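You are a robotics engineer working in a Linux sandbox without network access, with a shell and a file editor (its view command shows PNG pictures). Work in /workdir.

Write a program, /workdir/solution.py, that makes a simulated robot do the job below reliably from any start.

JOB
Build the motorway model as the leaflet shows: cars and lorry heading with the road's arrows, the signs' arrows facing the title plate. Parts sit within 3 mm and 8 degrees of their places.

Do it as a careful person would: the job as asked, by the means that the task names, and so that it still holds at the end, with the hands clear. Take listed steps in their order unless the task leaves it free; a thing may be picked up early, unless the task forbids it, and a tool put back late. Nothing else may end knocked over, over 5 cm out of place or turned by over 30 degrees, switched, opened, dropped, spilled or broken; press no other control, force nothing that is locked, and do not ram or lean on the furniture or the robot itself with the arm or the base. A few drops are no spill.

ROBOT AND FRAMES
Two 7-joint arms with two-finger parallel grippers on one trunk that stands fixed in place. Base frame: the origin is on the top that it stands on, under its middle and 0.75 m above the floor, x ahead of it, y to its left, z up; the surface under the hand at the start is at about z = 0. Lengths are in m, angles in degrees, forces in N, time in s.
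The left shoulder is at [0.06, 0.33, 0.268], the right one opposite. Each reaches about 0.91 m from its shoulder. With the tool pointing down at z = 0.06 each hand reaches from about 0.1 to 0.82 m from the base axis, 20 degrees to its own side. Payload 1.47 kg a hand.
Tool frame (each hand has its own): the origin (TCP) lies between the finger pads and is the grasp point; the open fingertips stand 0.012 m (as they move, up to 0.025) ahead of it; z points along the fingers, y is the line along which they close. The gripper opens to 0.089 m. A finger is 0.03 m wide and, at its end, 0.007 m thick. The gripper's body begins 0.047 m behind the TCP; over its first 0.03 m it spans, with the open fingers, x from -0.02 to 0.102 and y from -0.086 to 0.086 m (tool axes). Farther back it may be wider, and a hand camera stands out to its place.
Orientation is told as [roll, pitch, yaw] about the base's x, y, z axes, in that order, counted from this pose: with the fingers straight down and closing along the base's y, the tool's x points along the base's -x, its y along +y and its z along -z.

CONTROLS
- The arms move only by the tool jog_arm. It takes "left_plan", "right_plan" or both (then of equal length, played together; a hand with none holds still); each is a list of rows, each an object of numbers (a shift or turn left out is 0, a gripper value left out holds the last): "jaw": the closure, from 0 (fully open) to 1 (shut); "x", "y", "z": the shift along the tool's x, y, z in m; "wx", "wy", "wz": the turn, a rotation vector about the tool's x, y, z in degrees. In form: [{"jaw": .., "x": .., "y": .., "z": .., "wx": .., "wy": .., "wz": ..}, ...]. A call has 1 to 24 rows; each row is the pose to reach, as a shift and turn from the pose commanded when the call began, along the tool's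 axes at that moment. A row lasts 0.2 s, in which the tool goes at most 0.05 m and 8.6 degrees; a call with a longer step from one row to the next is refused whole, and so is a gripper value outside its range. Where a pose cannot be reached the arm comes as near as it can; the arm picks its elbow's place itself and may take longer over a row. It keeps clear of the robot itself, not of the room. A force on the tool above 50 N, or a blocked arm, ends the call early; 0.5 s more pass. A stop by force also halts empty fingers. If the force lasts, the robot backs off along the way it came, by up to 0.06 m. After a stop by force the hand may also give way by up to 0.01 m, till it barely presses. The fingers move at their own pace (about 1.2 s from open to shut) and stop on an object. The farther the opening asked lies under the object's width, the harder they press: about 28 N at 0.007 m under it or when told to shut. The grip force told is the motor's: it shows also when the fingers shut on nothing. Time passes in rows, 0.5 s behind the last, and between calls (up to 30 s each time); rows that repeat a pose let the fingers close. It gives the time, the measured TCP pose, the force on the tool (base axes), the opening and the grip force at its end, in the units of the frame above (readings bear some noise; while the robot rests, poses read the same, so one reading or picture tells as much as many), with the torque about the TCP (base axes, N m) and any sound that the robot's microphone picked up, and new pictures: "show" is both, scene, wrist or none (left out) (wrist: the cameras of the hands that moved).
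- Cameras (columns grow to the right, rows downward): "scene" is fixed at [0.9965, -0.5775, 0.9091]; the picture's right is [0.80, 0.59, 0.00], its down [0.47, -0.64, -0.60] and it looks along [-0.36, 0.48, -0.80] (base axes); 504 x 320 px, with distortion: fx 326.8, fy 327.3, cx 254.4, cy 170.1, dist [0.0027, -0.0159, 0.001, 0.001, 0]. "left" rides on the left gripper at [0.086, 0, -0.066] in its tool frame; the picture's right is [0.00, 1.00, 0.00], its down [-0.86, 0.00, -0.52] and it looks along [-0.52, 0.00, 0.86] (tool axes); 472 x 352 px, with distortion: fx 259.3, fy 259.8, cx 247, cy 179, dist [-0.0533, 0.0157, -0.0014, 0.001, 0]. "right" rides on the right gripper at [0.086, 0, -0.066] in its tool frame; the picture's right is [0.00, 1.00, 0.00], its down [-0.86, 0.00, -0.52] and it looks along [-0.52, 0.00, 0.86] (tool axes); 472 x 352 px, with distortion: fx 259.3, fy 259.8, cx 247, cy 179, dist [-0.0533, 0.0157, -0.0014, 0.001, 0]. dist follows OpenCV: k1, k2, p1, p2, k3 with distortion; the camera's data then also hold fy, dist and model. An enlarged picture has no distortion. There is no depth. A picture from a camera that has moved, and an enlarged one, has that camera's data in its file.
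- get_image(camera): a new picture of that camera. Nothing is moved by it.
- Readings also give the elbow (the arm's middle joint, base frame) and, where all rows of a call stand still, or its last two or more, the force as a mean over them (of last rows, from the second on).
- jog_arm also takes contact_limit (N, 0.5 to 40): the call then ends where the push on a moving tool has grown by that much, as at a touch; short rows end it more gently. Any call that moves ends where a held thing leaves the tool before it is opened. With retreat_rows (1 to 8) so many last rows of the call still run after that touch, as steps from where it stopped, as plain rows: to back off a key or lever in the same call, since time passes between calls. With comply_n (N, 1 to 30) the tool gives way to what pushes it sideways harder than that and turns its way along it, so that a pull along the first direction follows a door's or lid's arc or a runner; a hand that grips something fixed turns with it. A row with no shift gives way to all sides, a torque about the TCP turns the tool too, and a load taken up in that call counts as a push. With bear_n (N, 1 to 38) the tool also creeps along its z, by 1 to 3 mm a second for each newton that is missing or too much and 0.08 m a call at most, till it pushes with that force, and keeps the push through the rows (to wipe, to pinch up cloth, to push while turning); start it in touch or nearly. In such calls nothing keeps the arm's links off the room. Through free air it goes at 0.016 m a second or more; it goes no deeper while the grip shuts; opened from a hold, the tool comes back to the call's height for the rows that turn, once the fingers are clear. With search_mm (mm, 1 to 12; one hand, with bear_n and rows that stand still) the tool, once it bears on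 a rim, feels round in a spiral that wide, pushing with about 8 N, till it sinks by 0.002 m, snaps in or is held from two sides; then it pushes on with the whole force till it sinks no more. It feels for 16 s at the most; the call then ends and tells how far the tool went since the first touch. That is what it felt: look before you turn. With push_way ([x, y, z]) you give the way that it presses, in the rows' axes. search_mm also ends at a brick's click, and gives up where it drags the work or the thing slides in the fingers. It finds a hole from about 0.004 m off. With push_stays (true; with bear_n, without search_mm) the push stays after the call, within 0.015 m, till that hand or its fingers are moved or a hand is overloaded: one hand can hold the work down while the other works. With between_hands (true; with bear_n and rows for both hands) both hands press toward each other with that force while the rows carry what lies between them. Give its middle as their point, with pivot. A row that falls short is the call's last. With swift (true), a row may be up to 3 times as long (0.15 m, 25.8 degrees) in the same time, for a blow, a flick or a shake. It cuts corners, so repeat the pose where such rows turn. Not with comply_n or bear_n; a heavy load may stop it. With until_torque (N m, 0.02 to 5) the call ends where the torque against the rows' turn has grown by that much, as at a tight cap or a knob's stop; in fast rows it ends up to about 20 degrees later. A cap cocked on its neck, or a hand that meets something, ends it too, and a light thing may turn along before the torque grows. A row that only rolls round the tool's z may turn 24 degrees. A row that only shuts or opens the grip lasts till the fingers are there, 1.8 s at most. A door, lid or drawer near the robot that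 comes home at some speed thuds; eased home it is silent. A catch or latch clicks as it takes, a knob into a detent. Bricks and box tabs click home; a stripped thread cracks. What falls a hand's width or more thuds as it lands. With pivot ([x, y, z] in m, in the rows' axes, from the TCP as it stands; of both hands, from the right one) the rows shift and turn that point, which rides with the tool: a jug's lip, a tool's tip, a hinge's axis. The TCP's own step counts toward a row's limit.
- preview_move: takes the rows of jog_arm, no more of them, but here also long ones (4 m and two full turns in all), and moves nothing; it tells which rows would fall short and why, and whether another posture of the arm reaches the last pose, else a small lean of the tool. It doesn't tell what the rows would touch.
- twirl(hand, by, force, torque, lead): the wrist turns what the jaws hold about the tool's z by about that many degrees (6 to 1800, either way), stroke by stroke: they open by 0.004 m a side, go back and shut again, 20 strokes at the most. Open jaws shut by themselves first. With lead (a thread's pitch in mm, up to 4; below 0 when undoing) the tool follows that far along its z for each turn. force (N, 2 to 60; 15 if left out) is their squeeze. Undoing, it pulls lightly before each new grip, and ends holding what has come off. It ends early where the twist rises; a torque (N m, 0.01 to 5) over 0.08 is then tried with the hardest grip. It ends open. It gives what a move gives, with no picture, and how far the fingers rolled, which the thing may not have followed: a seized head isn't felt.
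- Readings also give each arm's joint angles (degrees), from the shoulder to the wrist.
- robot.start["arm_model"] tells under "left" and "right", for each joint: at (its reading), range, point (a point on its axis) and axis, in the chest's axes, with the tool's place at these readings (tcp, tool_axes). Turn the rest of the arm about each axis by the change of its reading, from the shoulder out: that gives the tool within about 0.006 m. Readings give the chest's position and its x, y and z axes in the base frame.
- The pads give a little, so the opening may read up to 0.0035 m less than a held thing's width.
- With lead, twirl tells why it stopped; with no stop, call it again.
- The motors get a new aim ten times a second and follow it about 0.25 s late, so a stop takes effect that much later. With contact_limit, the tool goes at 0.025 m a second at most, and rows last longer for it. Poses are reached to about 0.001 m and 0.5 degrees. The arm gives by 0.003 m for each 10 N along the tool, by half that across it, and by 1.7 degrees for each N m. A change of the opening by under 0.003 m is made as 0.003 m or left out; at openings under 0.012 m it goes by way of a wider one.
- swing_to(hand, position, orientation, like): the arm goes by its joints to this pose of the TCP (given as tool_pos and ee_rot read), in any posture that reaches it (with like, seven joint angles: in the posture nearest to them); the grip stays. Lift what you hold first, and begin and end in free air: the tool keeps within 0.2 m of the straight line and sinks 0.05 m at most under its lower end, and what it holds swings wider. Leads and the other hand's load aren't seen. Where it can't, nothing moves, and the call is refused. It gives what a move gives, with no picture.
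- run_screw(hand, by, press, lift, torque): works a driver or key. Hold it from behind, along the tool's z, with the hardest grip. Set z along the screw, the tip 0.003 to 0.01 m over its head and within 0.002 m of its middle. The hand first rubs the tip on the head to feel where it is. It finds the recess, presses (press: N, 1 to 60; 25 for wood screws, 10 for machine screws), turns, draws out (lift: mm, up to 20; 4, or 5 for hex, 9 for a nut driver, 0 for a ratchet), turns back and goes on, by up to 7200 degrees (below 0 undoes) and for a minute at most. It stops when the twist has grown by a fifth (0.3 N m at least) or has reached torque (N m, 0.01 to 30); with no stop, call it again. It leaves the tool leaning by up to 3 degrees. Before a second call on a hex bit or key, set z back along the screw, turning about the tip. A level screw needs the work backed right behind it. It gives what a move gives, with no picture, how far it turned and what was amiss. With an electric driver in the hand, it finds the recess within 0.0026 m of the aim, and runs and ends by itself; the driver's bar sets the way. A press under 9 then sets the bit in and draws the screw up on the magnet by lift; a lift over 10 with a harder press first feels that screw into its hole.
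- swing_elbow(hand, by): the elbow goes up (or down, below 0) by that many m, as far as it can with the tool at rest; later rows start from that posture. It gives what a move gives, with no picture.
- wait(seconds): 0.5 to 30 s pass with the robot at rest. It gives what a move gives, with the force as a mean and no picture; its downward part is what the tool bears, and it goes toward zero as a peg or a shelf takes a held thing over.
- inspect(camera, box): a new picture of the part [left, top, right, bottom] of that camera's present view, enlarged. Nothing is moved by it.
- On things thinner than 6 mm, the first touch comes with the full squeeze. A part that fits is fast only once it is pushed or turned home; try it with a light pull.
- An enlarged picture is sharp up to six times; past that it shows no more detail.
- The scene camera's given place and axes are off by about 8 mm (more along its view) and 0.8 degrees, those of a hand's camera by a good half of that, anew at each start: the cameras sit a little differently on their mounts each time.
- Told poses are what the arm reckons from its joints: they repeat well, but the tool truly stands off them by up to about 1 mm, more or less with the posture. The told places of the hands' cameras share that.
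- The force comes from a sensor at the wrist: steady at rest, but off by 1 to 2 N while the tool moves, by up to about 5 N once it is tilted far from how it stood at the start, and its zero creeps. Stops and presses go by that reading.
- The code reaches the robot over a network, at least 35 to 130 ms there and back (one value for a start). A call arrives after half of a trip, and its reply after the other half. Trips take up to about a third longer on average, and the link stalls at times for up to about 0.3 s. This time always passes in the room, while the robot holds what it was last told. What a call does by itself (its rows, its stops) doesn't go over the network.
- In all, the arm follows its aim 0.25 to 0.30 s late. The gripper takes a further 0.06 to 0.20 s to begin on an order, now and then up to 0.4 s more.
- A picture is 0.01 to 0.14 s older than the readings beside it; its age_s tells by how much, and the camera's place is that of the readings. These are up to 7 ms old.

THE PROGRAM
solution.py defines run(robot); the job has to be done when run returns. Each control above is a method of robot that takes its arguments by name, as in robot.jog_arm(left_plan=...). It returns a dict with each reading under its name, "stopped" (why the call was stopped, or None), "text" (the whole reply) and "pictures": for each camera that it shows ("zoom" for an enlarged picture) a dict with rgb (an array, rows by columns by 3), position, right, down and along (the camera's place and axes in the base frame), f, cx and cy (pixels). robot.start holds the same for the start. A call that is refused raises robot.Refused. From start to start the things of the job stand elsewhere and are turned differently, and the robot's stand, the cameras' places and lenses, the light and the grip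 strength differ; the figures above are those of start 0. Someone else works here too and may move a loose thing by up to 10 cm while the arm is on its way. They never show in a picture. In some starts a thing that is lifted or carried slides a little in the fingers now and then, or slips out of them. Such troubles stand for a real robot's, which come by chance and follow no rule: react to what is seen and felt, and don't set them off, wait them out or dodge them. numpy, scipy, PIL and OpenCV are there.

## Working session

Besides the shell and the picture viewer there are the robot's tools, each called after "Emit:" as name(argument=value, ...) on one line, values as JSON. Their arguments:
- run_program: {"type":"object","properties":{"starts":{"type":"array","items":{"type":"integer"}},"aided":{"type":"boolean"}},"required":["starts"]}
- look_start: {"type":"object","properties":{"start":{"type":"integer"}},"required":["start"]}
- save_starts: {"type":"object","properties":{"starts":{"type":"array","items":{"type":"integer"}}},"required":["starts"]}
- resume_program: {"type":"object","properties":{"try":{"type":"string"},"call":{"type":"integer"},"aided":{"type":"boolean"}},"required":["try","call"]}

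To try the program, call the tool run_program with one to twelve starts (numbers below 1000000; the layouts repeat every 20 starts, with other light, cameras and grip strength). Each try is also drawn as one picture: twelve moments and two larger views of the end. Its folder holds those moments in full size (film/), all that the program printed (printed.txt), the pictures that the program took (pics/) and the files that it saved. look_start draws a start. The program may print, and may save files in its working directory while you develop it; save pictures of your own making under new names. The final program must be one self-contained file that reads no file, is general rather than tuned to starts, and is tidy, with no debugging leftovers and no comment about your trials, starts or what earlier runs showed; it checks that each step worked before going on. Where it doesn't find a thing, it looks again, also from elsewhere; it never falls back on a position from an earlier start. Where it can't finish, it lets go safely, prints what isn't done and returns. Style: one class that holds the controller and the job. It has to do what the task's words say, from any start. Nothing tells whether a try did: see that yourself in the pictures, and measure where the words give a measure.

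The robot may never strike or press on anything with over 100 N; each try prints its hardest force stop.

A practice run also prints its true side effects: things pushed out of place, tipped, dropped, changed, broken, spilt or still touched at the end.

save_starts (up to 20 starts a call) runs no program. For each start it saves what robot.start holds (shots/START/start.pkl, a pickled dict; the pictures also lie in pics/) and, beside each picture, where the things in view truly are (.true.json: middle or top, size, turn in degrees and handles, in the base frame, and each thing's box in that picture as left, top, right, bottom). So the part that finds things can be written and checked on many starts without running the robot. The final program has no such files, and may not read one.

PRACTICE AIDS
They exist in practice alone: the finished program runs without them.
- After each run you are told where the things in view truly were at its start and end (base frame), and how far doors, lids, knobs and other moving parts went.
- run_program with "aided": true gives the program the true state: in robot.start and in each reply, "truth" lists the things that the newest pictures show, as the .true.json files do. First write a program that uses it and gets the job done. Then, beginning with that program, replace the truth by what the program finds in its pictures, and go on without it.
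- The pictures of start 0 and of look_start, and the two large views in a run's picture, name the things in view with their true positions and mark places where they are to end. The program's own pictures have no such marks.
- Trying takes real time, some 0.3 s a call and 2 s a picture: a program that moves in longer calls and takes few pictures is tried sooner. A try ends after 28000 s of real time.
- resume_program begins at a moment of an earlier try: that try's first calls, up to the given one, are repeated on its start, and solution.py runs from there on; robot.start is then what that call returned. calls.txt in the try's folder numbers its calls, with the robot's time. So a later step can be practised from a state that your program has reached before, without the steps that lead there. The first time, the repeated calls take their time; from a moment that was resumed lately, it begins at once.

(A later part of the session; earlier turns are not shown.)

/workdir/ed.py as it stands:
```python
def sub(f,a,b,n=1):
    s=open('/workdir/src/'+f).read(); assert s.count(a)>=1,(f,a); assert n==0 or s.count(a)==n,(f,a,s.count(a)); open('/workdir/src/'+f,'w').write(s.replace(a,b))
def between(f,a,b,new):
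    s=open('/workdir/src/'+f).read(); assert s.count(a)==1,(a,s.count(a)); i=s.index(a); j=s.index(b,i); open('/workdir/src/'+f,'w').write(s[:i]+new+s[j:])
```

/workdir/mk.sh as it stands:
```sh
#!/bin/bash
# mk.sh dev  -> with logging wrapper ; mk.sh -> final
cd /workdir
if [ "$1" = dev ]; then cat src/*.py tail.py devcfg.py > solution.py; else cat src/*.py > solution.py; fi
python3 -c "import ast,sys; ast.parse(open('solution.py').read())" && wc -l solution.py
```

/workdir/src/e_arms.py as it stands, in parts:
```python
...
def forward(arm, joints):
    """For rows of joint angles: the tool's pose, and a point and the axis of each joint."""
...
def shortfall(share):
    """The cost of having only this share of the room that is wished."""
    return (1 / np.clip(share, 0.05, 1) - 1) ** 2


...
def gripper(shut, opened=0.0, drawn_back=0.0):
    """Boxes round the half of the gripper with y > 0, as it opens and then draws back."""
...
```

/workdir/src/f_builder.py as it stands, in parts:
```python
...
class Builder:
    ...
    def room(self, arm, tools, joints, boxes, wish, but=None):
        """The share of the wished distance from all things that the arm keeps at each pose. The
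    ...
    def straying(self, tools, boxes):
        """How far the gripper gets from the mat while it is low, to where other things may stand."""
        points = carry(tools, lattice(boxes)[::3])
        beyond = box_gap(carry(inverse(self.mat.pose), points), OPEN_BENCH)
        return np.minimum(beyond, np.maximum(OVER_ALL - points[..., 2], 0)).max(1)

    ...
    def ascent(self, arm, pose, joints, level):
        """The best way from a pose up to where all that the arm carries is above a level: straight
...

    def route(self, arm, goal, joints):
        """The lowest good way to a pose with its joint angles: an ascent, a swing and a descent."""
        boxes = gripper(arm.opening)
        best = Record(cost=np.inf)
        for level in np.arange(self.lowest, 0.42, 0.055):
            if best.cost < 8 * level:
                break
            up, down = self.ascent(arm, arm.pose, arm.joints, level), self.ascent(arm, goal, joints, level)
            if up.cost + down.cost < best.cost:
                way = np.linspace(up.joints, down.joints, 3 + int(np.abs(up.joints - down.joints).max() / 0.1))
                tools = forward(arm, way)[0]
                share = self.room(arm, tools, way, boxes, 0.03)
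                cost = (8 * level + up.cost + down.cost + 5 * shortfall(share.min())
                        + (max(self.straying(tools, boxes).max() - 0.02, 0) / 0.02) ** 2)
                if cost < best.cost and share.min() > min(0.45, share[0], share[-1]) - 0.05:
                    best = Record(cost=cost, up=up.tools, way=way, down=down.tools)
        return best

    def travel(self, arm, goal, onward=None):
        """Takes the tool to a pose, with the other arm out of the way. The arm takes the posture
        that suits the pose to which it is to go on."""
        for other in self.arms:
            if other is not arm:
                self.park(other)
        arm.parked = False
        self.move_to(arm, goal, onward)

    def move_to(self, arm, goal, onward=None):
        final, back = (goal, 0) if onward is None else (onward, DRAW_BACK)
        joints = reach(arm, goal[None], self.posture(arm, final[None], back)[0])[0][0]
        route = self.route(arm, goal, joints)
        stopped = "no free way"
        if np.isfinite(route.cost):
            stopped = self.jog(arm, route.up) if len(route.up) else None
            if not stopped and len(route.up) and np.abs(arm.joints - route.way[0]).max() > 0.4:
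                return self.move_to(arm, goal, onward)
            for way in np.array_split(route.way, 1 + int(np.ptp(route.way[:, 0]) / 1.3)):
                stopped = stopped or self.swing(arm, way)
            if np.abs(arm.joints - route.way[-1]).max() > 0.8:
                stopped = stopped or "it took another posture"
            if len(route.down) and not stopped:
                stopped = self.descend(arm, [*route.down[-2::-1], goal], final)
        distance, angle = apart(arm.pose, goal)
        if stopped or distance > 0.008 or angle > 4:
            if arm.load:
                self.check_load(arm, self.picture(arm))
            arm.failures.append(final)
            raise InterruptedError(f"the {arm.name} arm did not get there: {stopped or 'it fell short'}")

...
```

```bash
cd /workdir; cat > t1.py <<'EOF'
from ed import *
F='f_builder.py'
between(F,'    def route(self, arm, goal, joints):','    def travel(self','''    def route(self, arm, goal, joints):
        """The lowest good way to a pose with its joint angles: an ascent, swings and a descent.
        Half way, the upper arm may lean forward, to keep the elbow off the wall."""
        boxes = gripper(arm.opening)
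        best = Record(cost=np.inf)
        for lean, level in product((0, 0.45), np.arange(self.lowest, 0.42, 0.055)):
            cost = 8 * level + 4 * lean
            if best.cost < cost:
                continue
            up, down = self.ascent(arm, arm.pose, arm.joints, level), self.ascent(arm, goal, joints, level)
            cost += up.cost + down.cost
            if cost < best.cost:
                change = np.abs(up.joints - down.joints)
                middle = (up.joints + down.joints) / 2 + [0, lean, 0, -lean, 0, 0, 0]
                count = 2 + 2 * int(change.max() / 0.35)
                way = np.r_[np.linspace(up.joints, middle, count), np.linspace(middle, down.joints, count)]
                tools = forward(arm, way)[0]
                share = self.room(arm, tools, way, boxes, 0.03)
                cost += 5 * shortfall(share.min()) + max(self.straying(tools, boxes).max() / 0.02 - 1, 0) ** 2
                if cost < best.cost and share.min() > min(0.45, share[0], share[-1]) - 0.05:
                    swings = 2 + 2 * int(change[0] / 2.6) if lean else 1 + int(change[0] / 1.3)
                    best = Record(cost=cost, up=up.tools, ways=np.array_split(way, swings), down=down.tools)
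        return best

''')
sub(F,'np.abs(arm.joints - route.way[0]).max() > 0.4','np.abs(arm.joints - route.ways[0][0]).max() > 0.4')
sub(F,'for way in np.array_split(route.way, 1 + int(np.ptp(route.way[:, 0]) / 1.3)):','for way in route.ways:')
sub(F,'np.abs(arm.joints - route.way[-1]).max() > 0.8','np.abs(arm.joints - route.ways[-1][-1]).max() > 0.8')
EOF
python3 t1.py; ./mk.sh dev; grep -n "route\.\|\.way" t_route.py | head; export OMP_NUM_THREADS=1 OPENBLAS_NUM_THREADS=1; (timeout 570 python3 fake.py 0 1 > o0.txt 2>&1 & timeout 570 python3 fake.py 19 1 > o1.txt 2>&1; wait); grep -E "==|!!|Giving|Error|Setback" o0.txt o1.txt | cut -c1-200
```

```text
2225 solution.py
o0.txt:Setback: no pose to go to
o0.txt:Setback: no pose to go to
o0.txt:Setback: no pose to go to
o0.txt:Setback: no pose to go to
o0.txt:Setback: the lorry does not lie as it did
o0.txt:Setback: the container does not lie as it did
o0.txt:Setback: the tree does not lie as it did
o0.txt:Setback: the post does not lie as it did
o0.txt:== layout 0 home 19 robot t 697 cpu 188 pics 108 calls 422 [] flipped steps 26
o1.txt:Setback: no pose to go to
o1.txt:Setback: no pose to go to
o1.txt:Setback: no pose to go to
o1.txt:Setback: the hedge is not to be seen where it was
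o1.txt:Setback: the hedge does not lie as it did
o1.txt:Setback: no pose to go to
o1.txt:Setback: no pose to go to
o1.txt:Setback: no pose to go to
o1.txt:Setback: no pose to go to
o1.txt:== layout 19 home 19 robot t 581 cpu 175 pics 96 calls 375 [] flipped steps 26
```

Emit:
run_program(starts=[65,68,41,30])

```text
start 65: the program ran to its end; ended at 916 s after 527 calls; force stops 0; side effects: none; picture: runs/014_start65/film.png
truly, at the start (base frame, m): model base middle [0.502, 0.0, 0.018], turned 90.0 degrees; model hedge middle [0.438, 0.191, 0.014], turned -81.0 degrees; model hedge middle [0.348, 0.294, 0.008], turned 170.0 degrees; model hedge middle [0.409, 0.329, 0.014], turned 58.0 degrees; white model car middle [0.684, 0.263, 0.014], turned 131.0 degrees; yellow model car middle [0.588, 0.198, 0.014], turned -34.0 degrees; red model car middle [0.674, 0.323, 0.014], turned -123.0 degrees; model lorry middle [0.399, 0.41, 0.024], turned 72.0 degrees; model container middle [0.554, 0.41, 0.019], turned 121.0 degrees; model tree middle [0.648, 0.202, 0.034], turned 90.0 degrees; model tree middle [0.522, 0.349, 0.034], turned 152.0 degrees; model tree middle [0.664, 0.378, 0.034], turned 64.0 degrees; gantry post middle [0.621, -0.167, 0.044], turned -172.0 degrees; model street lamp middle [0.597, -0.315, 0.051], turned 151.0 degrees; gantry post middle [0.525, -0.377, 0.044], turned -71.0 degrees; model street lamp middle [0.597, -0.39, 0.051], turned 169.0 degrees
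truly, at the end (base frame, m): model base middle [0.502, 0.0, 0.018], turned 90.0 degrees; model hedge middle [0.407, 0.0, 0.03], turned -90.0 degrees; model hedge middle [0.599, 0.0, 0.03], turned 90.0 degrees; model hedge middle [0.503, 0.0, 0.03], turned 90.0 degrees; white model car middle [0.468, -0.068, 0.03], turned -90.0 degrees; yellow model car middle [0.552, -0.068, 0.03], turned -90.0 degrees; red model car middle [0.548, 0.034, 0.03], turned 90.0 degrees; model lorry middle [0.472, 0.068, 0.04], turned 90.0 degrees; model container middle [0.487, 0.068, 0.048], turned 90.0 degrees; model tree middle [0.511, -0.11, 0.05], turned 69.0 degrees; model tree middle [0.572, 0.11, 0.05], turned 148.0 degrees; model tree middle [0.6, -0.11, 0.05], turned 13.0 degrees; gantry post middle [0.403, 0.11, 0.06], turned 180.0 degrees; model street lamp middle [0.55, 0.0, 0.067], turned -90.0 degrees; gantry post middle [0.403, -0.11, 0.06], turned 0.0 degrees; model street lamp middle [0.455, 0.0, 0.067], turned -90.0 degrees
 0.1] stop: stopped in row 10 (right hand): the force on the tool changed by as much as was asked; the commanded pose now lies on the row's line, as far along as the tool got
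 lowered 0.1 [ 0.4 -0.4]
 let go [ 0.4 -0.4  0.1]
 recheck p88 0.48 (-0.6 -2.4 0.7 | -6.6 -0.6 0.3)
-- call 453 real 1803
  ways 0.49/up1/m0.48 0.50/up1/m0.00 [88]
 ident orange sign 0 looks (500.8 -282.8 6.5 | -7.9 0.4 2.6)
t799 p89 plan orange sign right cost 0.6 w3 tilt 7>0  0.1s
 find 1 views 1s: orange sign 501,-285,-179/0
 recheck p89 0.34 (0.3 -2.8 -0.9 | -0.4 -12.7 177.3)
Setback: the orange sign does not lie as it did
-- call 459 real 1820
  ways 0.62/up1/m0.00 0.62/up1/m0.00 [89]
 recheck p90 0.69 (-0.9 -1.5 1.0 | -3.8 -0.5 -0.7)
  ways 0.60/up1/m-1.00 0.60/up1/m0.00 [89, 90]
 find 1 views 1s: orange sign 501,-284,-179/1
 recheck p91 0.46 (0.2 1.4 -0.0 | 6.0 0.6 0.5)
  ways 0.60/up1/m0.00 0.60/up1/m0.49 [91]
 ident orange sign 2 looks (501.8 -286.0 7.7 | -1.6 0.0 0.3)
t818 p92 plan orange sign right cost 0.6 w3 tilt 1>0  0.1s
 recheck p92 0.67 (-0.3 0.5 -1.7 | 1.6 -0.0 0.3)
 load w2.8 firm 0.57 slid 0.68 (0.2 -0.1 0.0 | 0.0 -0.0 -0.0)
 base sup 0.82 (-0.1 0.2 0.2 | 0.0 -0.0 -0.0)
 lowered -0.6 [ 0.1 -0.1]
 let go [ 0.1 -0.1 -0.6]
 base sup 0.80 (-0.1 -0.1 0.3 | 0.0 0.0 0.0)
 sits orange sign True home 0.59 (0.3 -0.0 -0.1 | 0.2 0.0 -0.5) other 0.62 (0.4 0.4 0.0 | 0.8 0.1 -0.6)
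-- call 483 real 1907
 ident lamp 0 looks (596.9 -314.9 6.5 | -0.1 -0.1 150.6)
 ident lamp 0 looks (596.9 -390.0 6.1 | 0.3 0.0 -11.0)
t844 p95 plan lamp right cost 1.2 w3 tilt 0>0  1.9s
 recheck p95 0.63 (-0.3 -0.1 -0.1 | -0.2 -0.1 -0.0)
 load w4.1 firm 0.48 slid 0.49 (0.1 0.2 0.2 | 0.3 -0.2 0.2)
 base sup 0.91 (0.1 -0.3 0.5 | 0.0 -0.0 -0.0)
 lowered -0.6 [ 0.  -0.1]
 let go [ 0.  -0.1 -0.6]
 base sup 0.93 (0.3 -0.2 0.5 | 0.0 -0.0 -0.0)
 sits lamp True home 0.49 (0.1 -0.1 -0.0 | 0.0 0.1 -0.2) other 0.49 (0.1 -0.1 0.1 | 0.1 0.2 -0.2)
-- call 500 real 1951
t873 p98 plan lamp right cost 0.5 w3 tilt 0>0  0.2s
 recheck p98 0.59 (0.3 0.2 -0.5 | 0.1 0.0 0.3)
 load w4.1 firm 0.51 slid 0.52 (-0.0 -0.1 0.2 | -0.3 0.3 0.2)
 base sup 0.91 (-0.3 0.1 0.3 | -0.0 -0.0 0.1)
 lowered -0.2 [ 0.3 -0.2]
 let go [ 0.3 -0.2 -0.2]
 base sup 0.92 (-0.1 0.1 0.4 | -0.0 0.0 0.0)
 sits lamp True home 0.52 (-0.2 0.2 -0.0 | -0.0 -0.0 -0.4) other 0.52 (-0.4 0.2 0.3 | -0.0 0.0 -0.4)
 base sup 0.92 (0.3 0.4 0.4 | 0.0 0.0 -0.1)
 base sup 0.90 (-0.2 -0.7 0.0 | -0.0 0.0 -0.0)
The model is built.
END t 916 real 2018 pictures 103 setbacks 6

start 68: the program ran to its end; ended at 833 s after 509 calls; force stops 0; side effects: none; picture: runs/014_start68/film.png
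truly, at the start (base frame, m): model base middle [0.502, -0.3, 0.018], turned 90.0 degrees; model hedge middle [0.383, -0.119, 0.014], turned -126.0 degrees; model hedge middle [0.431, -0.07, 0.014], turned 86.0 degrees; model hedge middle [0.275, 0.017, 0.008], turned 16.0 degrees; white model car middle [0.486, -0.113, 0.014], turned 7.0 degrees; yellow model car middle [0.62, 0.03, 0.014], turned 13.0 degrees; red model car middle [0.55, 0.017, 0.014], turned 47.0 degrees; model lorry middle [0.354, 0.097, 0.023], turned 60.0 degrees; model container middle [0.692, -0.02, 0.018], turned -53.0 degrees; model tree middle [0.538, -0.089, 0.034], turned -121.0 degrees; model tree middle [0.674, -0.084, 0.034], turned -102.0 degrees; model tree middle [0.585, 0.132, 0.034], turned 176.0 degrees; gantry post middle [0.47, -0.516, 0.044], turned -2.0 degrees; model street lamp middle [0.597, -0.615, 0.051], turned 151.0 degrees; gantry post middle [0.511, -0.571, 0.044], turned 131.0 degrees; model street lamp middle [0.597, -0.69, 0.051], turned 169.0 degrees
truly, at the end (base frame, m): model base middle [0.503, -0.3, 0.018], turned 90.0 degrees; model hedge middle [0.504, -0.3, 0.03], turned -90.0 degrees; model hedge middle [0.408, -0.3, 0.03], turned 90.0 degrees; model hedge middle [0.6, -0.3, 0.03], turned -90.0 degrees; white model car middle [0.469, -0.368, 0.03], turned -90.0 degrees; yellow model car middle [0.554, -0.367, 0.03], turned -90.0 degrees; red model car middle [0.548, -0.265, 0.03], turned 90.0 degrees; model lorry middle [0.473, -0.232, 0.04], turned 90.0 degrees; model container middle [0.488, -0.232, 0.048], turned -90.0 degrees; model tree middle [0.512, -0.41, 0.05], turned -175.0 degrees; model tree middle [0.602, -0.41, 0.05], turned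 -114.0 degrees; model tree middle [0.573, -0.19, 0.05], turned 117.0 degrees; gantry post middle [0.403, -0.19, 0.06], turned 0.0 degrees; model street lamp middle [0.455, -0.3, 0.067], turned -90.0 degrees; gantry post middle [0.404, -0.41, 0.06], turned -180.0 degrees; model street lamp middle [0.552, -0.3, 0.067], turned -90.0 degrees
 p85 plan green sign right cost 0.5 w3 tilt 0>0  0.1s
 recheck p85 0.72 (0.3 0.2 -0.4 | -0.0 0.0 0.1)
 load w2.8 firm 0.55 slid 0.62 (-0.3 0.2 -0.1 | -0.2 0.0 -0.1)
 base sup 0.92 (0.0 0.0 0.3 | 0.0 0.0 0.1)
 lowered -0.2 [ 0.8 -0. ]
 let go [ 0.8 -0.  -0.2]
 base sup 0.92 (0.3 -0.1 0.4 | 0.0 0.0 0.0)
 sits green sign True home 0.63 (-0.1 -0.5 -0.1 | 0.1 0.0 0.0) other 0.69 (-0.5 -1.0 0.3 | -1.3 -0.9 -180.0)
-- call 435 real 1677
  ways 0.58/up1/m0.00 0.58/up1/m0.00 [62, 68, 67, 75]
 recheck p88 0.77 (0.4 -1.6 0.8 | -3.5 0.2 0.4)
  ways 0.60/up1/m-1.00 0.60/up1/m0.00 [88, 62, 68, 67]
 recheck p89 0.70 (-0.0 0.5 -1.1 | 3.2 -0.2 0.0)
  ways 0.64/up1/m-1.00 0.64/up1/m0.00 [88, 89, 62, 68]
 recheck p90 0.70 (-0.1 0.4 -0.0 | -0.0 -0.0 -0.0)
  ways 0.67/up1/m-1.00 0.67/up1/m0.00 [88, 90, 89, 62]
 recheck p91 0.75 (0.6 1.0 1.4 | 2.1 0.8 -0.6)
  ways 0.66/up1/m-1.00 0.66/up1/m0.44 [91, 88, 90, 89]
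 ident orange sign 4 looks (653.3 -554.9 6.4 | 0.5 -0.1 22.9)
t735 p92 plan orange sign right cost 0.9 w3 tilt 0>0  0.3s
 recheck p92 0.77 (-0.2 -0.1 -0.4 | -0.4 0.1 -0.6)
 load w2.8 firm 0.67 slid 0.73 (0.7 -0.1 -0.1 | 0.0 0.2 -0.1)
 base sup 0.83 (-0.2 0.1 0.1 | 0.0 -0.0 -0.0)
 lowered 0.6 [0.7 0.3]
 let go [0.7 0.3 0.6]
 base sup 0.90 (-0.1 -0.4 0.2 | -0.0 0.0 -0.1)
 sits orange sign True home 0.67 (0.1 -0.1 0.0 | 0.2 0.0 -0.3) other 0.66 (3.2 -0.4 8.9 | -0.4 1.5 -0.0)
-- call 466 real 1814
 ident lamp 0 looks (597.2 -689.9 6.6 | -0.2 -0.0 167.4)
 ident lamp 0 looks (596.9 -615.1 6.7 | 0.2 0.0 150.9)
t765 p95 plan lamp right cost 1.5 w3 tilt 0>0  1.5s
 recheck p95 0.74 (-0.1 -0.1 -0.7 | -0.2 -0.0 0.1)
 load w4.0 firm 0.66 slid 0.67 (-0.1 0.0 -0.0 | -0.2 0.2 0.2)
 base sup 0.96 (-0.1 0.0 0.2 | 0.0 -0.0 0.0)
 lowered -0.2 [ 0.5 -0.1]
 let go [ 0.5 -0.1 -0.2]
 base sup 0.97 (-0.0 -0.3 0.6 | 0.0 -0.0 -0.0)
 sits lamp True home 0.70 (0.1 -0.2 0.1 | -0.0 0.0 -0.3) other 0.70 (0.1 -0.2 0.2 | -0.1 0.0 179.7)
-- call 483 real 1866
t793 p98 plan lamp right cost 1.1 w3 tilt 14>15  0.2s
 recheck p98 0.78 (0.2 0.3 -0.5 | 0.1 -0.0 1.5)
 load w4.0 firm 0.65 slid 0.69 (-0.1 -0.0 0.1 | -0.2 0.2 0.2)
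 base sup 0.95 (0.2 0.5 0.4 | 0.0 0.0 0.0)
 lowered -0.6 [ 0.9 -0.6]
 let go [ 0.9 -0.6 -0.6]
 base sup 0.95 (-0.0 0.0 0.5 | -0.0 0.0 0.0)
 sits lamp True home 0.65 (0.2 0.5 0.1 | -0.1 -0.1 -0.1) other 0.66 (0.3 0.5 0.2 | -0.3 0.2 179.9)
 base sup 0.95 (0.1 0.1 0.1 | 0.0 -0.0 -0.1)
 base sup 0.96 (0.1 -0.5 0.1 | 0.0 -0.0 0.0)
The model is built.
END t 833 real 1953 pictures 103 setbacks 7

start 41: the program ran to its end; ended at 1035 s after 613 calls; force stops 0; side effects: none; picture: runs/014_start41/film.png
truly, at the start (base frame, m): model base middle [0.503, 0.029, 0.018], turned 180.0 degrees; model hedge middle [0.439, 0.339, 0.014], turned -86.0 degrees; model hedge middle [0.44, 0.221, 0.014], turned -107.0 degrees; model hedge middle [0.377, 0.307, 0.014], turned 166.0 degrees; white model car middle [0.512, 0.248, 0.014], turned -108.0 degrees; yellow model car middle [0.598, 0.252, 0.014], turned -87.0 degrees; red model car middle [0.671, 0.242, 0.014], turned 54.0 degrees; model lorry middle [0.356, 0.425, 0.024], turned -68.0 degrees; model container middle [0.462, 0.452, 0.017], turned -28.0 degrees; model tree middle [0.541, 0.388, 0.034], turned 137.0 degrees; model tree middle [0.549, 0.586, 0.015], turned 49.0 degrees; model tree middle [0.648, 0.366, 0.034], turned -75.0 degrees; gantry post middle [0.649, -0.5, 0.038], turned -54.0 degrees; model street lamp middle [0.597, -0.315, 0.051], turned 151.0 degrees; gantry post middle [0.597, -0.25, 0.044], turned 98.0 degrees; model street lamp middle [0.597, -0.39, 0.051], turned 169.0 degrees
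truly, at the end (base frame, m): model base middle [0.504, 0.029, 0.018], turned 180.0 degrees; model hedge middle [0.505, 0.125, 0.03], turned 179.0 degrees; model hedge middle [0.504, -0.067, 0.03], turned 180.0 degrees; model hedge middle [0.504, 0.029, 0.03], turned -180.0 degrees; white model car middle [0.572, -0.007, 0.03], turned -1.0 degrees; yellow model car middle [0.572, 0.078, 0.03], turned -1.0 degrees; red model car middle [0.471, 0.074, 0.03], turned 179.0 degrees; model lorry middle [0.436, -0.001, 0.04], turned 179.0 degrees; model container middle [0.436, 0.013, 0.048], turned 0.0 degrees; model tree middle [0.615, 0.126, 0.05], turned 98.0 degrees; model tree middle [0.395, 0.1, 0.05], turned -9.0 degrees; model tree middle [0.614, 0.036, 0.05], turned -105.0 degrees; gantry post middle [0.614, -0.071, 0.06], turned 0.0 degrees; model street lamp middle [0.504, -0.019, 0.067], turned 180.0 degrees; gantry post middle [0.393, -0.07, 0.06], turned 90.0 degrees; model street lamp middle [0.504, 0.077, 0.067], turned 180.0 degrees
far along as the tool got
 lowered 8.4 [0.5 0.1]
  #529 jog_arm {'bear_n': 9.0} z 153.8 F [-0.7, -0.2, 8.5] stop: None
Setback: the orange sign does not go onto its peg
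-- call 530 real 2103
t909 p108 plan orange sign right cost 4.4 w3 tilt -1>9 STAGE (402.1 -160.0 6.0 | 0.0 0.0 150.0) 0.0s
 load w2.6 firm 0.73 slid 0.73 (0.0 0.0 0.0 | -0.0 0.0 0.0)
  #537 jog_arm {'contact_limit': 5} z 49.0 F [0.2, 0.1, 0.8] stop: stopped in row 10 (right hand): the force on the tool changed by as much as was asked; the commanded pose now lies on the row's line, as far along as the tool got
 lowered 0.8 [ 0.3 -0. ]
 let go [ 0.3 -0.   0.8]
 recheck p109 0.61 (4.5 0.1 -0.6 | -0.3 0.0 -0.6)
-- call 541 real 2133
  ways 0.69/up1/m0.00 0.67/up1/m0.00 [109]
 recheck p110 0.61 (2.4 -0.4 1.0 | -1.7 0.2 0.0)
  ways 0.61/up1/m0.47 0.61/up1/m0.00 [110, 109]
 ident orange sign 1 looks (396.1 -156.8 6.0 | 0.1 -0.1 149.5)
t928 p111 plan orange sign right cost 0.5 w3 tilt 0>0  0.1s
 recheck p111 0.69 (0.7 0.3 0.0 | -0.3 0.1 0.2)
 load w2.6 firm 0.55 slid 0.67 (-0.5 0.1 -0.2 | -0.2 0.0 -0.1)
 base sup 0.89 (0.3 0.5 -0.3 | -0.0 0.1 0.0)
 lowered 0.6 [0.4 0.3]
 let go [0.4 0.3 0.6]
 base sup 0.86 (0.0 0.2 0.1 | 0.0 0.0 0.0)
 sits orange sign True home 0.58 (0.1 -0.0 0.1 | -0.1 0.0 0.1) other 0.61 (-0.7 -0.1 1.2 | -1.7 -0.2 -179.8)
-- call 562 real 2194
 recheck p114 0.67 (-0.5 -0.8 -0.1 | -0.1 -0.1 -0.1)
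 ident lamp 1 looks (597.4 -389.1 6.0 | -0.1 0.0 169.0)
 ident lamp 0 looks (597.2 -314.4 6.4 | 0.1 0.0 151.0)
t957 p115 plan lamp right cost 1.2 w3 tilt 0>0  0.9s
 recheck p115 0.69 (-0.2 0.1 -0.4 | -0.2 -0.1 0.2)
 load w4.0 firm 0.62 slid 0.64 (-0.4 -0.0 0.1 | -0.1 -0.1 -0.1)
 base sup 0.94 (-0.1 -0.3 0.1 | 0.0 0.0 -0.0)
 lowered -0.2 [0.2 0.3]
 let go [ 0.2  0.3 -0.2]
 base sup 0.94 (-0.0 0.1 0.1 | 0.0 0.0 0.0)
 sits lamp True home 0.56 (-0.1 -0.3 -0.0 | -0.0 -0.1 0.1) other 0.57 (-0.2 -0.4 0.2 | 0.3 -0.1 -179.9)
-- call 583 real 2257
t985 p118 plan lamp right cost 0.4 w3 tilt 0>0  0.1s
 recheck p118 0.69 (0.1 0.6 0.0 | 0.1 -0.1 -0.0)
 load w4.0 firm 0.47 slid 0.53 (-0.1 -0.1 0.2 | -0.1 -0.0 -0.1)
 base sup 0.94 (0.2 0.2 0.2 | 0.0 -0.0 0.0)
 lowered 0.1 [0.4 0.5]
 let go [0.4 0.5 0.1]
 base sup 0.96 (0.1 -0.0 0.3 | -0.0 0.0 -0.0)
 sits lamp True home 0.58 (-0.1 -0.2 0.0 | 0.0 -0.1 0.3) other 0.58 (-0.3 -0.2 0.4 | 0.3 -0.0 -179.7)
 base sup 0.91 (-0.2 -0.2 0.3 | -0.0 0.0 -0.0)
 base sup 0.92 (-0.1 -0.3 0.2 | 0.0 -0.0 0.0)
The model is built.
END t 1035 real 2353 pictures 123 setbacks 3

start 30: the program ran to its end; ended at 800 s after 470 calls; force stops 0; side effects: none; picture: runs/014_start30/film.png
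truly, at the start (base frame, m): model base middle [0.504, -0.032, 0.018], turned -88.0 degrees; model hedge middle [0.373, 0.195, 0.014], turned -2.0 degrees; model hedge middle [0.35, 0.288, 0.012], turned 24.0 degrees; model hedge middle [0.447, 0.309, 0.014], turned 71.0 degrees; white model car middle [0.483, 0.206, 0.014], turned -4.0 degrees; yellow model car middle [0.686, 0.225, 0.014], turned -134.0 degrees; red model car middle [0.598, 0.437, 0.014], turned 163.0 degrees; model lorry middle [0.45, 0.419, 0.024], turned -179.0 degrees; model container middle [0.548, 0.252, 0.019], turned 139.0 degrees; model tree middle [0.531, 0.429, 0.034], turned 49.0 degrees; model tree middle [0.68, 0.158, 0.034], turned -110.0 degrees; model tree middle [0.567, 0.324, 0.034], turned 114.0 degrees; gantry post middle [0.674, -0.274, 0.044], turned 163.0 degrees; model street lamp middle [0.597, -0.315, 0.051], turned 151.0 degrees; gantry post middle [0.457, -0.346, 0.044], turned 92.0 degrees; model street lamp middle [0.597, -0.39, 0.051], turned 169.0 degrees
truly, at the end (base frame, m): model base middle [0.505, -0.033, 0.018], turned -88.0 degrees; model hedge middle [0.505, -0.033, 0.03], turned -88.0 degrees; model hedge middle [0.409, -0.037, 0.03], turned -88.0 degrees; model hedge middle [0.601, -0.029, 0.03], turned 92.0 degrees; white model car middle [0.537, 0.036, 0.03], turned 92.0 degrees; yellow model car middle [0.453, 0.033, 0.03], turned 92.0 degrees; red model car middle [0.462, -0.069, 0.03], turned -88.0 degrees; model lorry middle [0.538, -0.1, 0.04], turned -88.0 degrees; model container middle [0.524, -0.101, 0.048], turned 92.0 degrees; model tree middle [0.439, -0.145, 0.05], turned -41.0 degrees; model tree middle [0.493, 0.077, 0.05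], turned -107.0 degrees; model tree middle [0.403, 0.073, 0.05], turned 108.0 degrees; gantry post middle [0.609, -0.139, 0.06], turned -178.0 degrees; model street lamp middle [0.553, -0.031, 0.067], turned 92.0 degrees; gantry post middle [0.601, 0.081, 0.06], turned -178.0 degrees; model street lamp middle [0.457, -0.034, 0.067], turned -88.0 degrees
al 1518
  ways 0.54/up1/m-1.00 0.54/up1/m0.71 [61, 72, 66, 69]
 ident green sign 0 looks (452.3 -311.8 6.1 | 0.5 0.1 175.5)
t665 p76 plan green sign right cost 0.6 w3 tilt 0>0  0.6s
 recheck p76 0.67 (0.3 0.3 -0.0 | -0.5 -0.1 0.1)
 load w2.7 firm 0.60 slid 0.66 (0.3 0.0 0.1 | 0.1 0.1 -0.0)
 base sup 0.92 (-0.1 -0.0 -0.1 | 0.0 0.1 -0.0)
 lowered -0.2 [0.6 0.2]
 let go [ 0.6  0.2 -0.2]
 base sup 0.90 (0.1 0.3 0.3 | 0.0 0.0 -0.0)
 sits green sign True home 0.61 (-0.3 -0.1 -0.2 | -0.3 -0.0 -0.5) other 0.61 (-1.0 -0.6 0.5 | 1.2 1.8 179.4)
-- call 405 real 1553
  ways 0.00/up1/m0.00 0.00/up1/m0.00 []
 recheck p79 0.62 (0.1 1.3 0.6 | 3.9 -0.1 -0.5)
  ways 0.54/up1/m0.00 0.54/up1/m-1.00 [79]
Setback: no pose to go to
  ways 0.54/up1/m0.00 0.54/up1/m-1.00 [79]
Setback: no pose to go to
  ways 0.54/up1/m0.00 0.54/up1/m-1.00 [79]
Setback: no pose to go to
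  ways 0.54/up1/m0.00 0.54/up1/m-1.00 [79]
 ident orange sign 1 looks (478.1 -484.2 0.0 | 0.0 0.0 31.6)
t696 p80 plan orange sign right cost 2.2 w3 tilt 15>14  0.5s
 recheck p80 0.69 (0.0 1.0 -0.0 | -0.0 -0.0 -0.5)
 load w2.7 firm 0.59 slid 0.61 (-0.2 -0.3 0.2 | -0.3 -0.3 -0.0)
 base sup 0.91 (-0.1 -0.5 0.1 | 0.0 -0.0 -0.0)
 lowered -0.2 [ 0.8 -0. ]
 let go [ 0.8 -0.  -0.2]
 base sup 0.92 (0.1 -0.0 0.4 | -0.0 0.0 0.0)
 sits orange sign True home 0.65 (0.2 0.5 -0.3 | 0.2 0.0 -0.5) other 0.65 (-0.7 0.8 -1.4 | 0.5 0.5 -0.6)
-- call 426 real 1621
 ident lamp 0 looks (597.0 -314.6 6.7 | 0.0 -0.2 150.9)
 ident lamp 0 looks (597.5 -390.2 6.1 | 0.0 -0.1 -12.4)
t730 p83 plan lamp right cost 1.3 w3 tilt 0>0  1.5s
 recheck p83 0.64 (-0.3 0.2 -0.6 | -0.1 0.2 0.1)
 load w4.1 firm 0.55 slid 0.55 (0.2 0.3 0.2 | -0.0 -0.1 0.1)
 base sup 0.93 (0.1 0.3 0.5 | 0.0 -0.0 -0.0)
 lowered -0.7 [0.4 0.2]
 let go [ 0.4  0.2 -0.7]
 base sup 0.93 (-0.2 -0.3 0.5 | 0.0 0.0 -0.0)
 sits lamp True home 0.53 (-0.0 -0.0 0.0 | 0.1 -0.0 0.0) other 0.53 (-0.1 -0.0 0.1 | -0.1 -0.2 180.0)
-- call 443 real 1672
t757 p86 plan lamp right cost 0.5 w3 tilt 0>0  0.1s
 recheck p86 0.64 (-0.7 0.1 -0.1 | 0.0 0.1 1.2)
 load w4.1 firm 0.57 slid 0.61 (0.5 0.0 0.1 | 0.2 -0.5 0.2)
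 base sup 0.94 (0.4 0.6 0.5 | 0.1 -0.0 0.1)
 lowered -0.9 [ 0.2 -0.2]
 let go [ 0.2 -0.2 -0.9]
 base sup 0.95 (0.1 -0.0 0.5 | -0.0 0.0 0.0)
 sits lamp True home 0.62 (0.1 -0.1 0.0 | -0.0 -0.0 -0.4) other 0.61 (0.1 -0.1 0.2 | -0.0 -0.0 -0.4)
 base sup 0.89 (-0.2 -0.4 0.3 | 0.1 -0.0 -0.1)
 base sup 0.94 (-0.3 0.3 0.2 | 0.0 0.0 0.0)
The model is built.
END t 800 real 1743 pictures 91 setbacks 11
```

```bash
cd /workdir; cat endv.py; python3 endv.py 014_start65 014_start68 014_start41 014_start30; for r in runs/014*; do echo == $r; grep -E "Setback|doubt|does not|left its|STAGE" $r/printed.txt | cut -c1-140 | uniq -c; grep -E "TEXT|REFUSED" $r/dev_calls.txt | cut -c1-200 | sed 's/[0-9.]\+/N/g' | sort | uniq -c | sort -rn | head -8; done
```

```text
from dev import *
ims=[]
for run in sys.argv[1:]:
    N=sorted(int(f[-7:-4]) for f in glob.glob(f'/workdir/runs/{run}/dev/[0-9]*.pkl'))
    ims+=[overlay(rec(run,n),[],1.4,1.4) for n in N[-2:]]
show('a',ims,2)
== runs/014_start30
      4 Setback: no pose to go to
      1 Setback: the hedge does not lie as it did
      6 Setback: no pose to go to
      8      TEXT stopped in row N (left hand): the force on the tool changed by as much as was asked; the commanded pose now lies on the row's line, as far along as the tool got
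      1      TEXT stopped in row N (right hand): the force on the tool changed by as much as was asked; the commanded pose now lies on the row's line, as far along as the tool got
== runs/014_start41
      1 Setback: the green sign does not go onto its peg
      1 t712 p84 plan green sign right cost 4.5 w3 tilt -1>10 STAGE (402.1 -180.0 6.0 | 0.0 0.0 150.0) 0.0s
      1 Setback: the green sign does not go onto its peg
      1 t809 p94 plan green sign right cost 14.6 w3 tilt -1>13 STAGE (402.1 -180.0 6.0 | 0.0 0.0 60.0) 0.0s
      1 Setback: the orange sign does not go onto its peg
      1 t909 p108 plan orange sign right cost 4.4 w3 tilt -1>9 STAGE (402.1 -160.0 6.0 | 0.0 0.0 150.0) 0.0s
     14      TEXT stopped in row N (right hand): the force on the tool changed by as much as was asked; the commanded pose now lies on the row's line, as far along as the tool got
      6      TEXT stopped in row N (left hand): the force on the tool changed by as much as was asked; the commanded pose now lies on the row's line, as far along as the tool got
      1      TEXT the right tool went since the first touch: [N, -N, N]
      1      TEXT the right tool went since the first touch: [-N, N, N]
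== runs/014_start65
      3 Setback: no pose to go to
      1 Setback: the hedge needs another grip
      1 t713 p82 plan orange sign right cost 19.5 w50 tilt 4>4 STAGE (522.4 -360.3 15.6 | -101.0 0.0 90.0) 0.9s
      1 t752 p85 plan orange sign right cost 26.5 w50 tilt 53>32 STAGE (501.7 -285.0 7.6 | -13.0 0.0 0.0) 0.6s
      1 Setback: the orange sign needs another grip
      1 t762 p86 plan orange sign right cost 33.0 w50 tilt 56>32 STAGE (501.7 -285.0 7.6 | -13.0 0.0 0.0) 0.7s
      1 Setback: the orange sign does not lie as it did
      6      TEXT stopped in row N (right hand): the force on the tool changed by as much as was asked; the commanded pose now lies on the row's line, as far along as the tool got
      4      TEXT stopped in row N (left hand): the force on the tool changed by as much as was asked; the commanded pose now lies on the row's line, as far along as the tool got
== runs/014_start68
      6 Setback: no pose to go to
      1 Setback: the green sign does not go onto its peg
      1 t662 p81 plan green sign right cost 4.2 w3 tilt -1>9 STAGE (442.2 -40.3 6.0 | 0.0 0.0 150.0) 0.1s
     14      TEXT stopped in row N (right hand): the force on the tool changed by as much as was asked; the commanded pose now lies on the row's line, as far along as the tool got
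```

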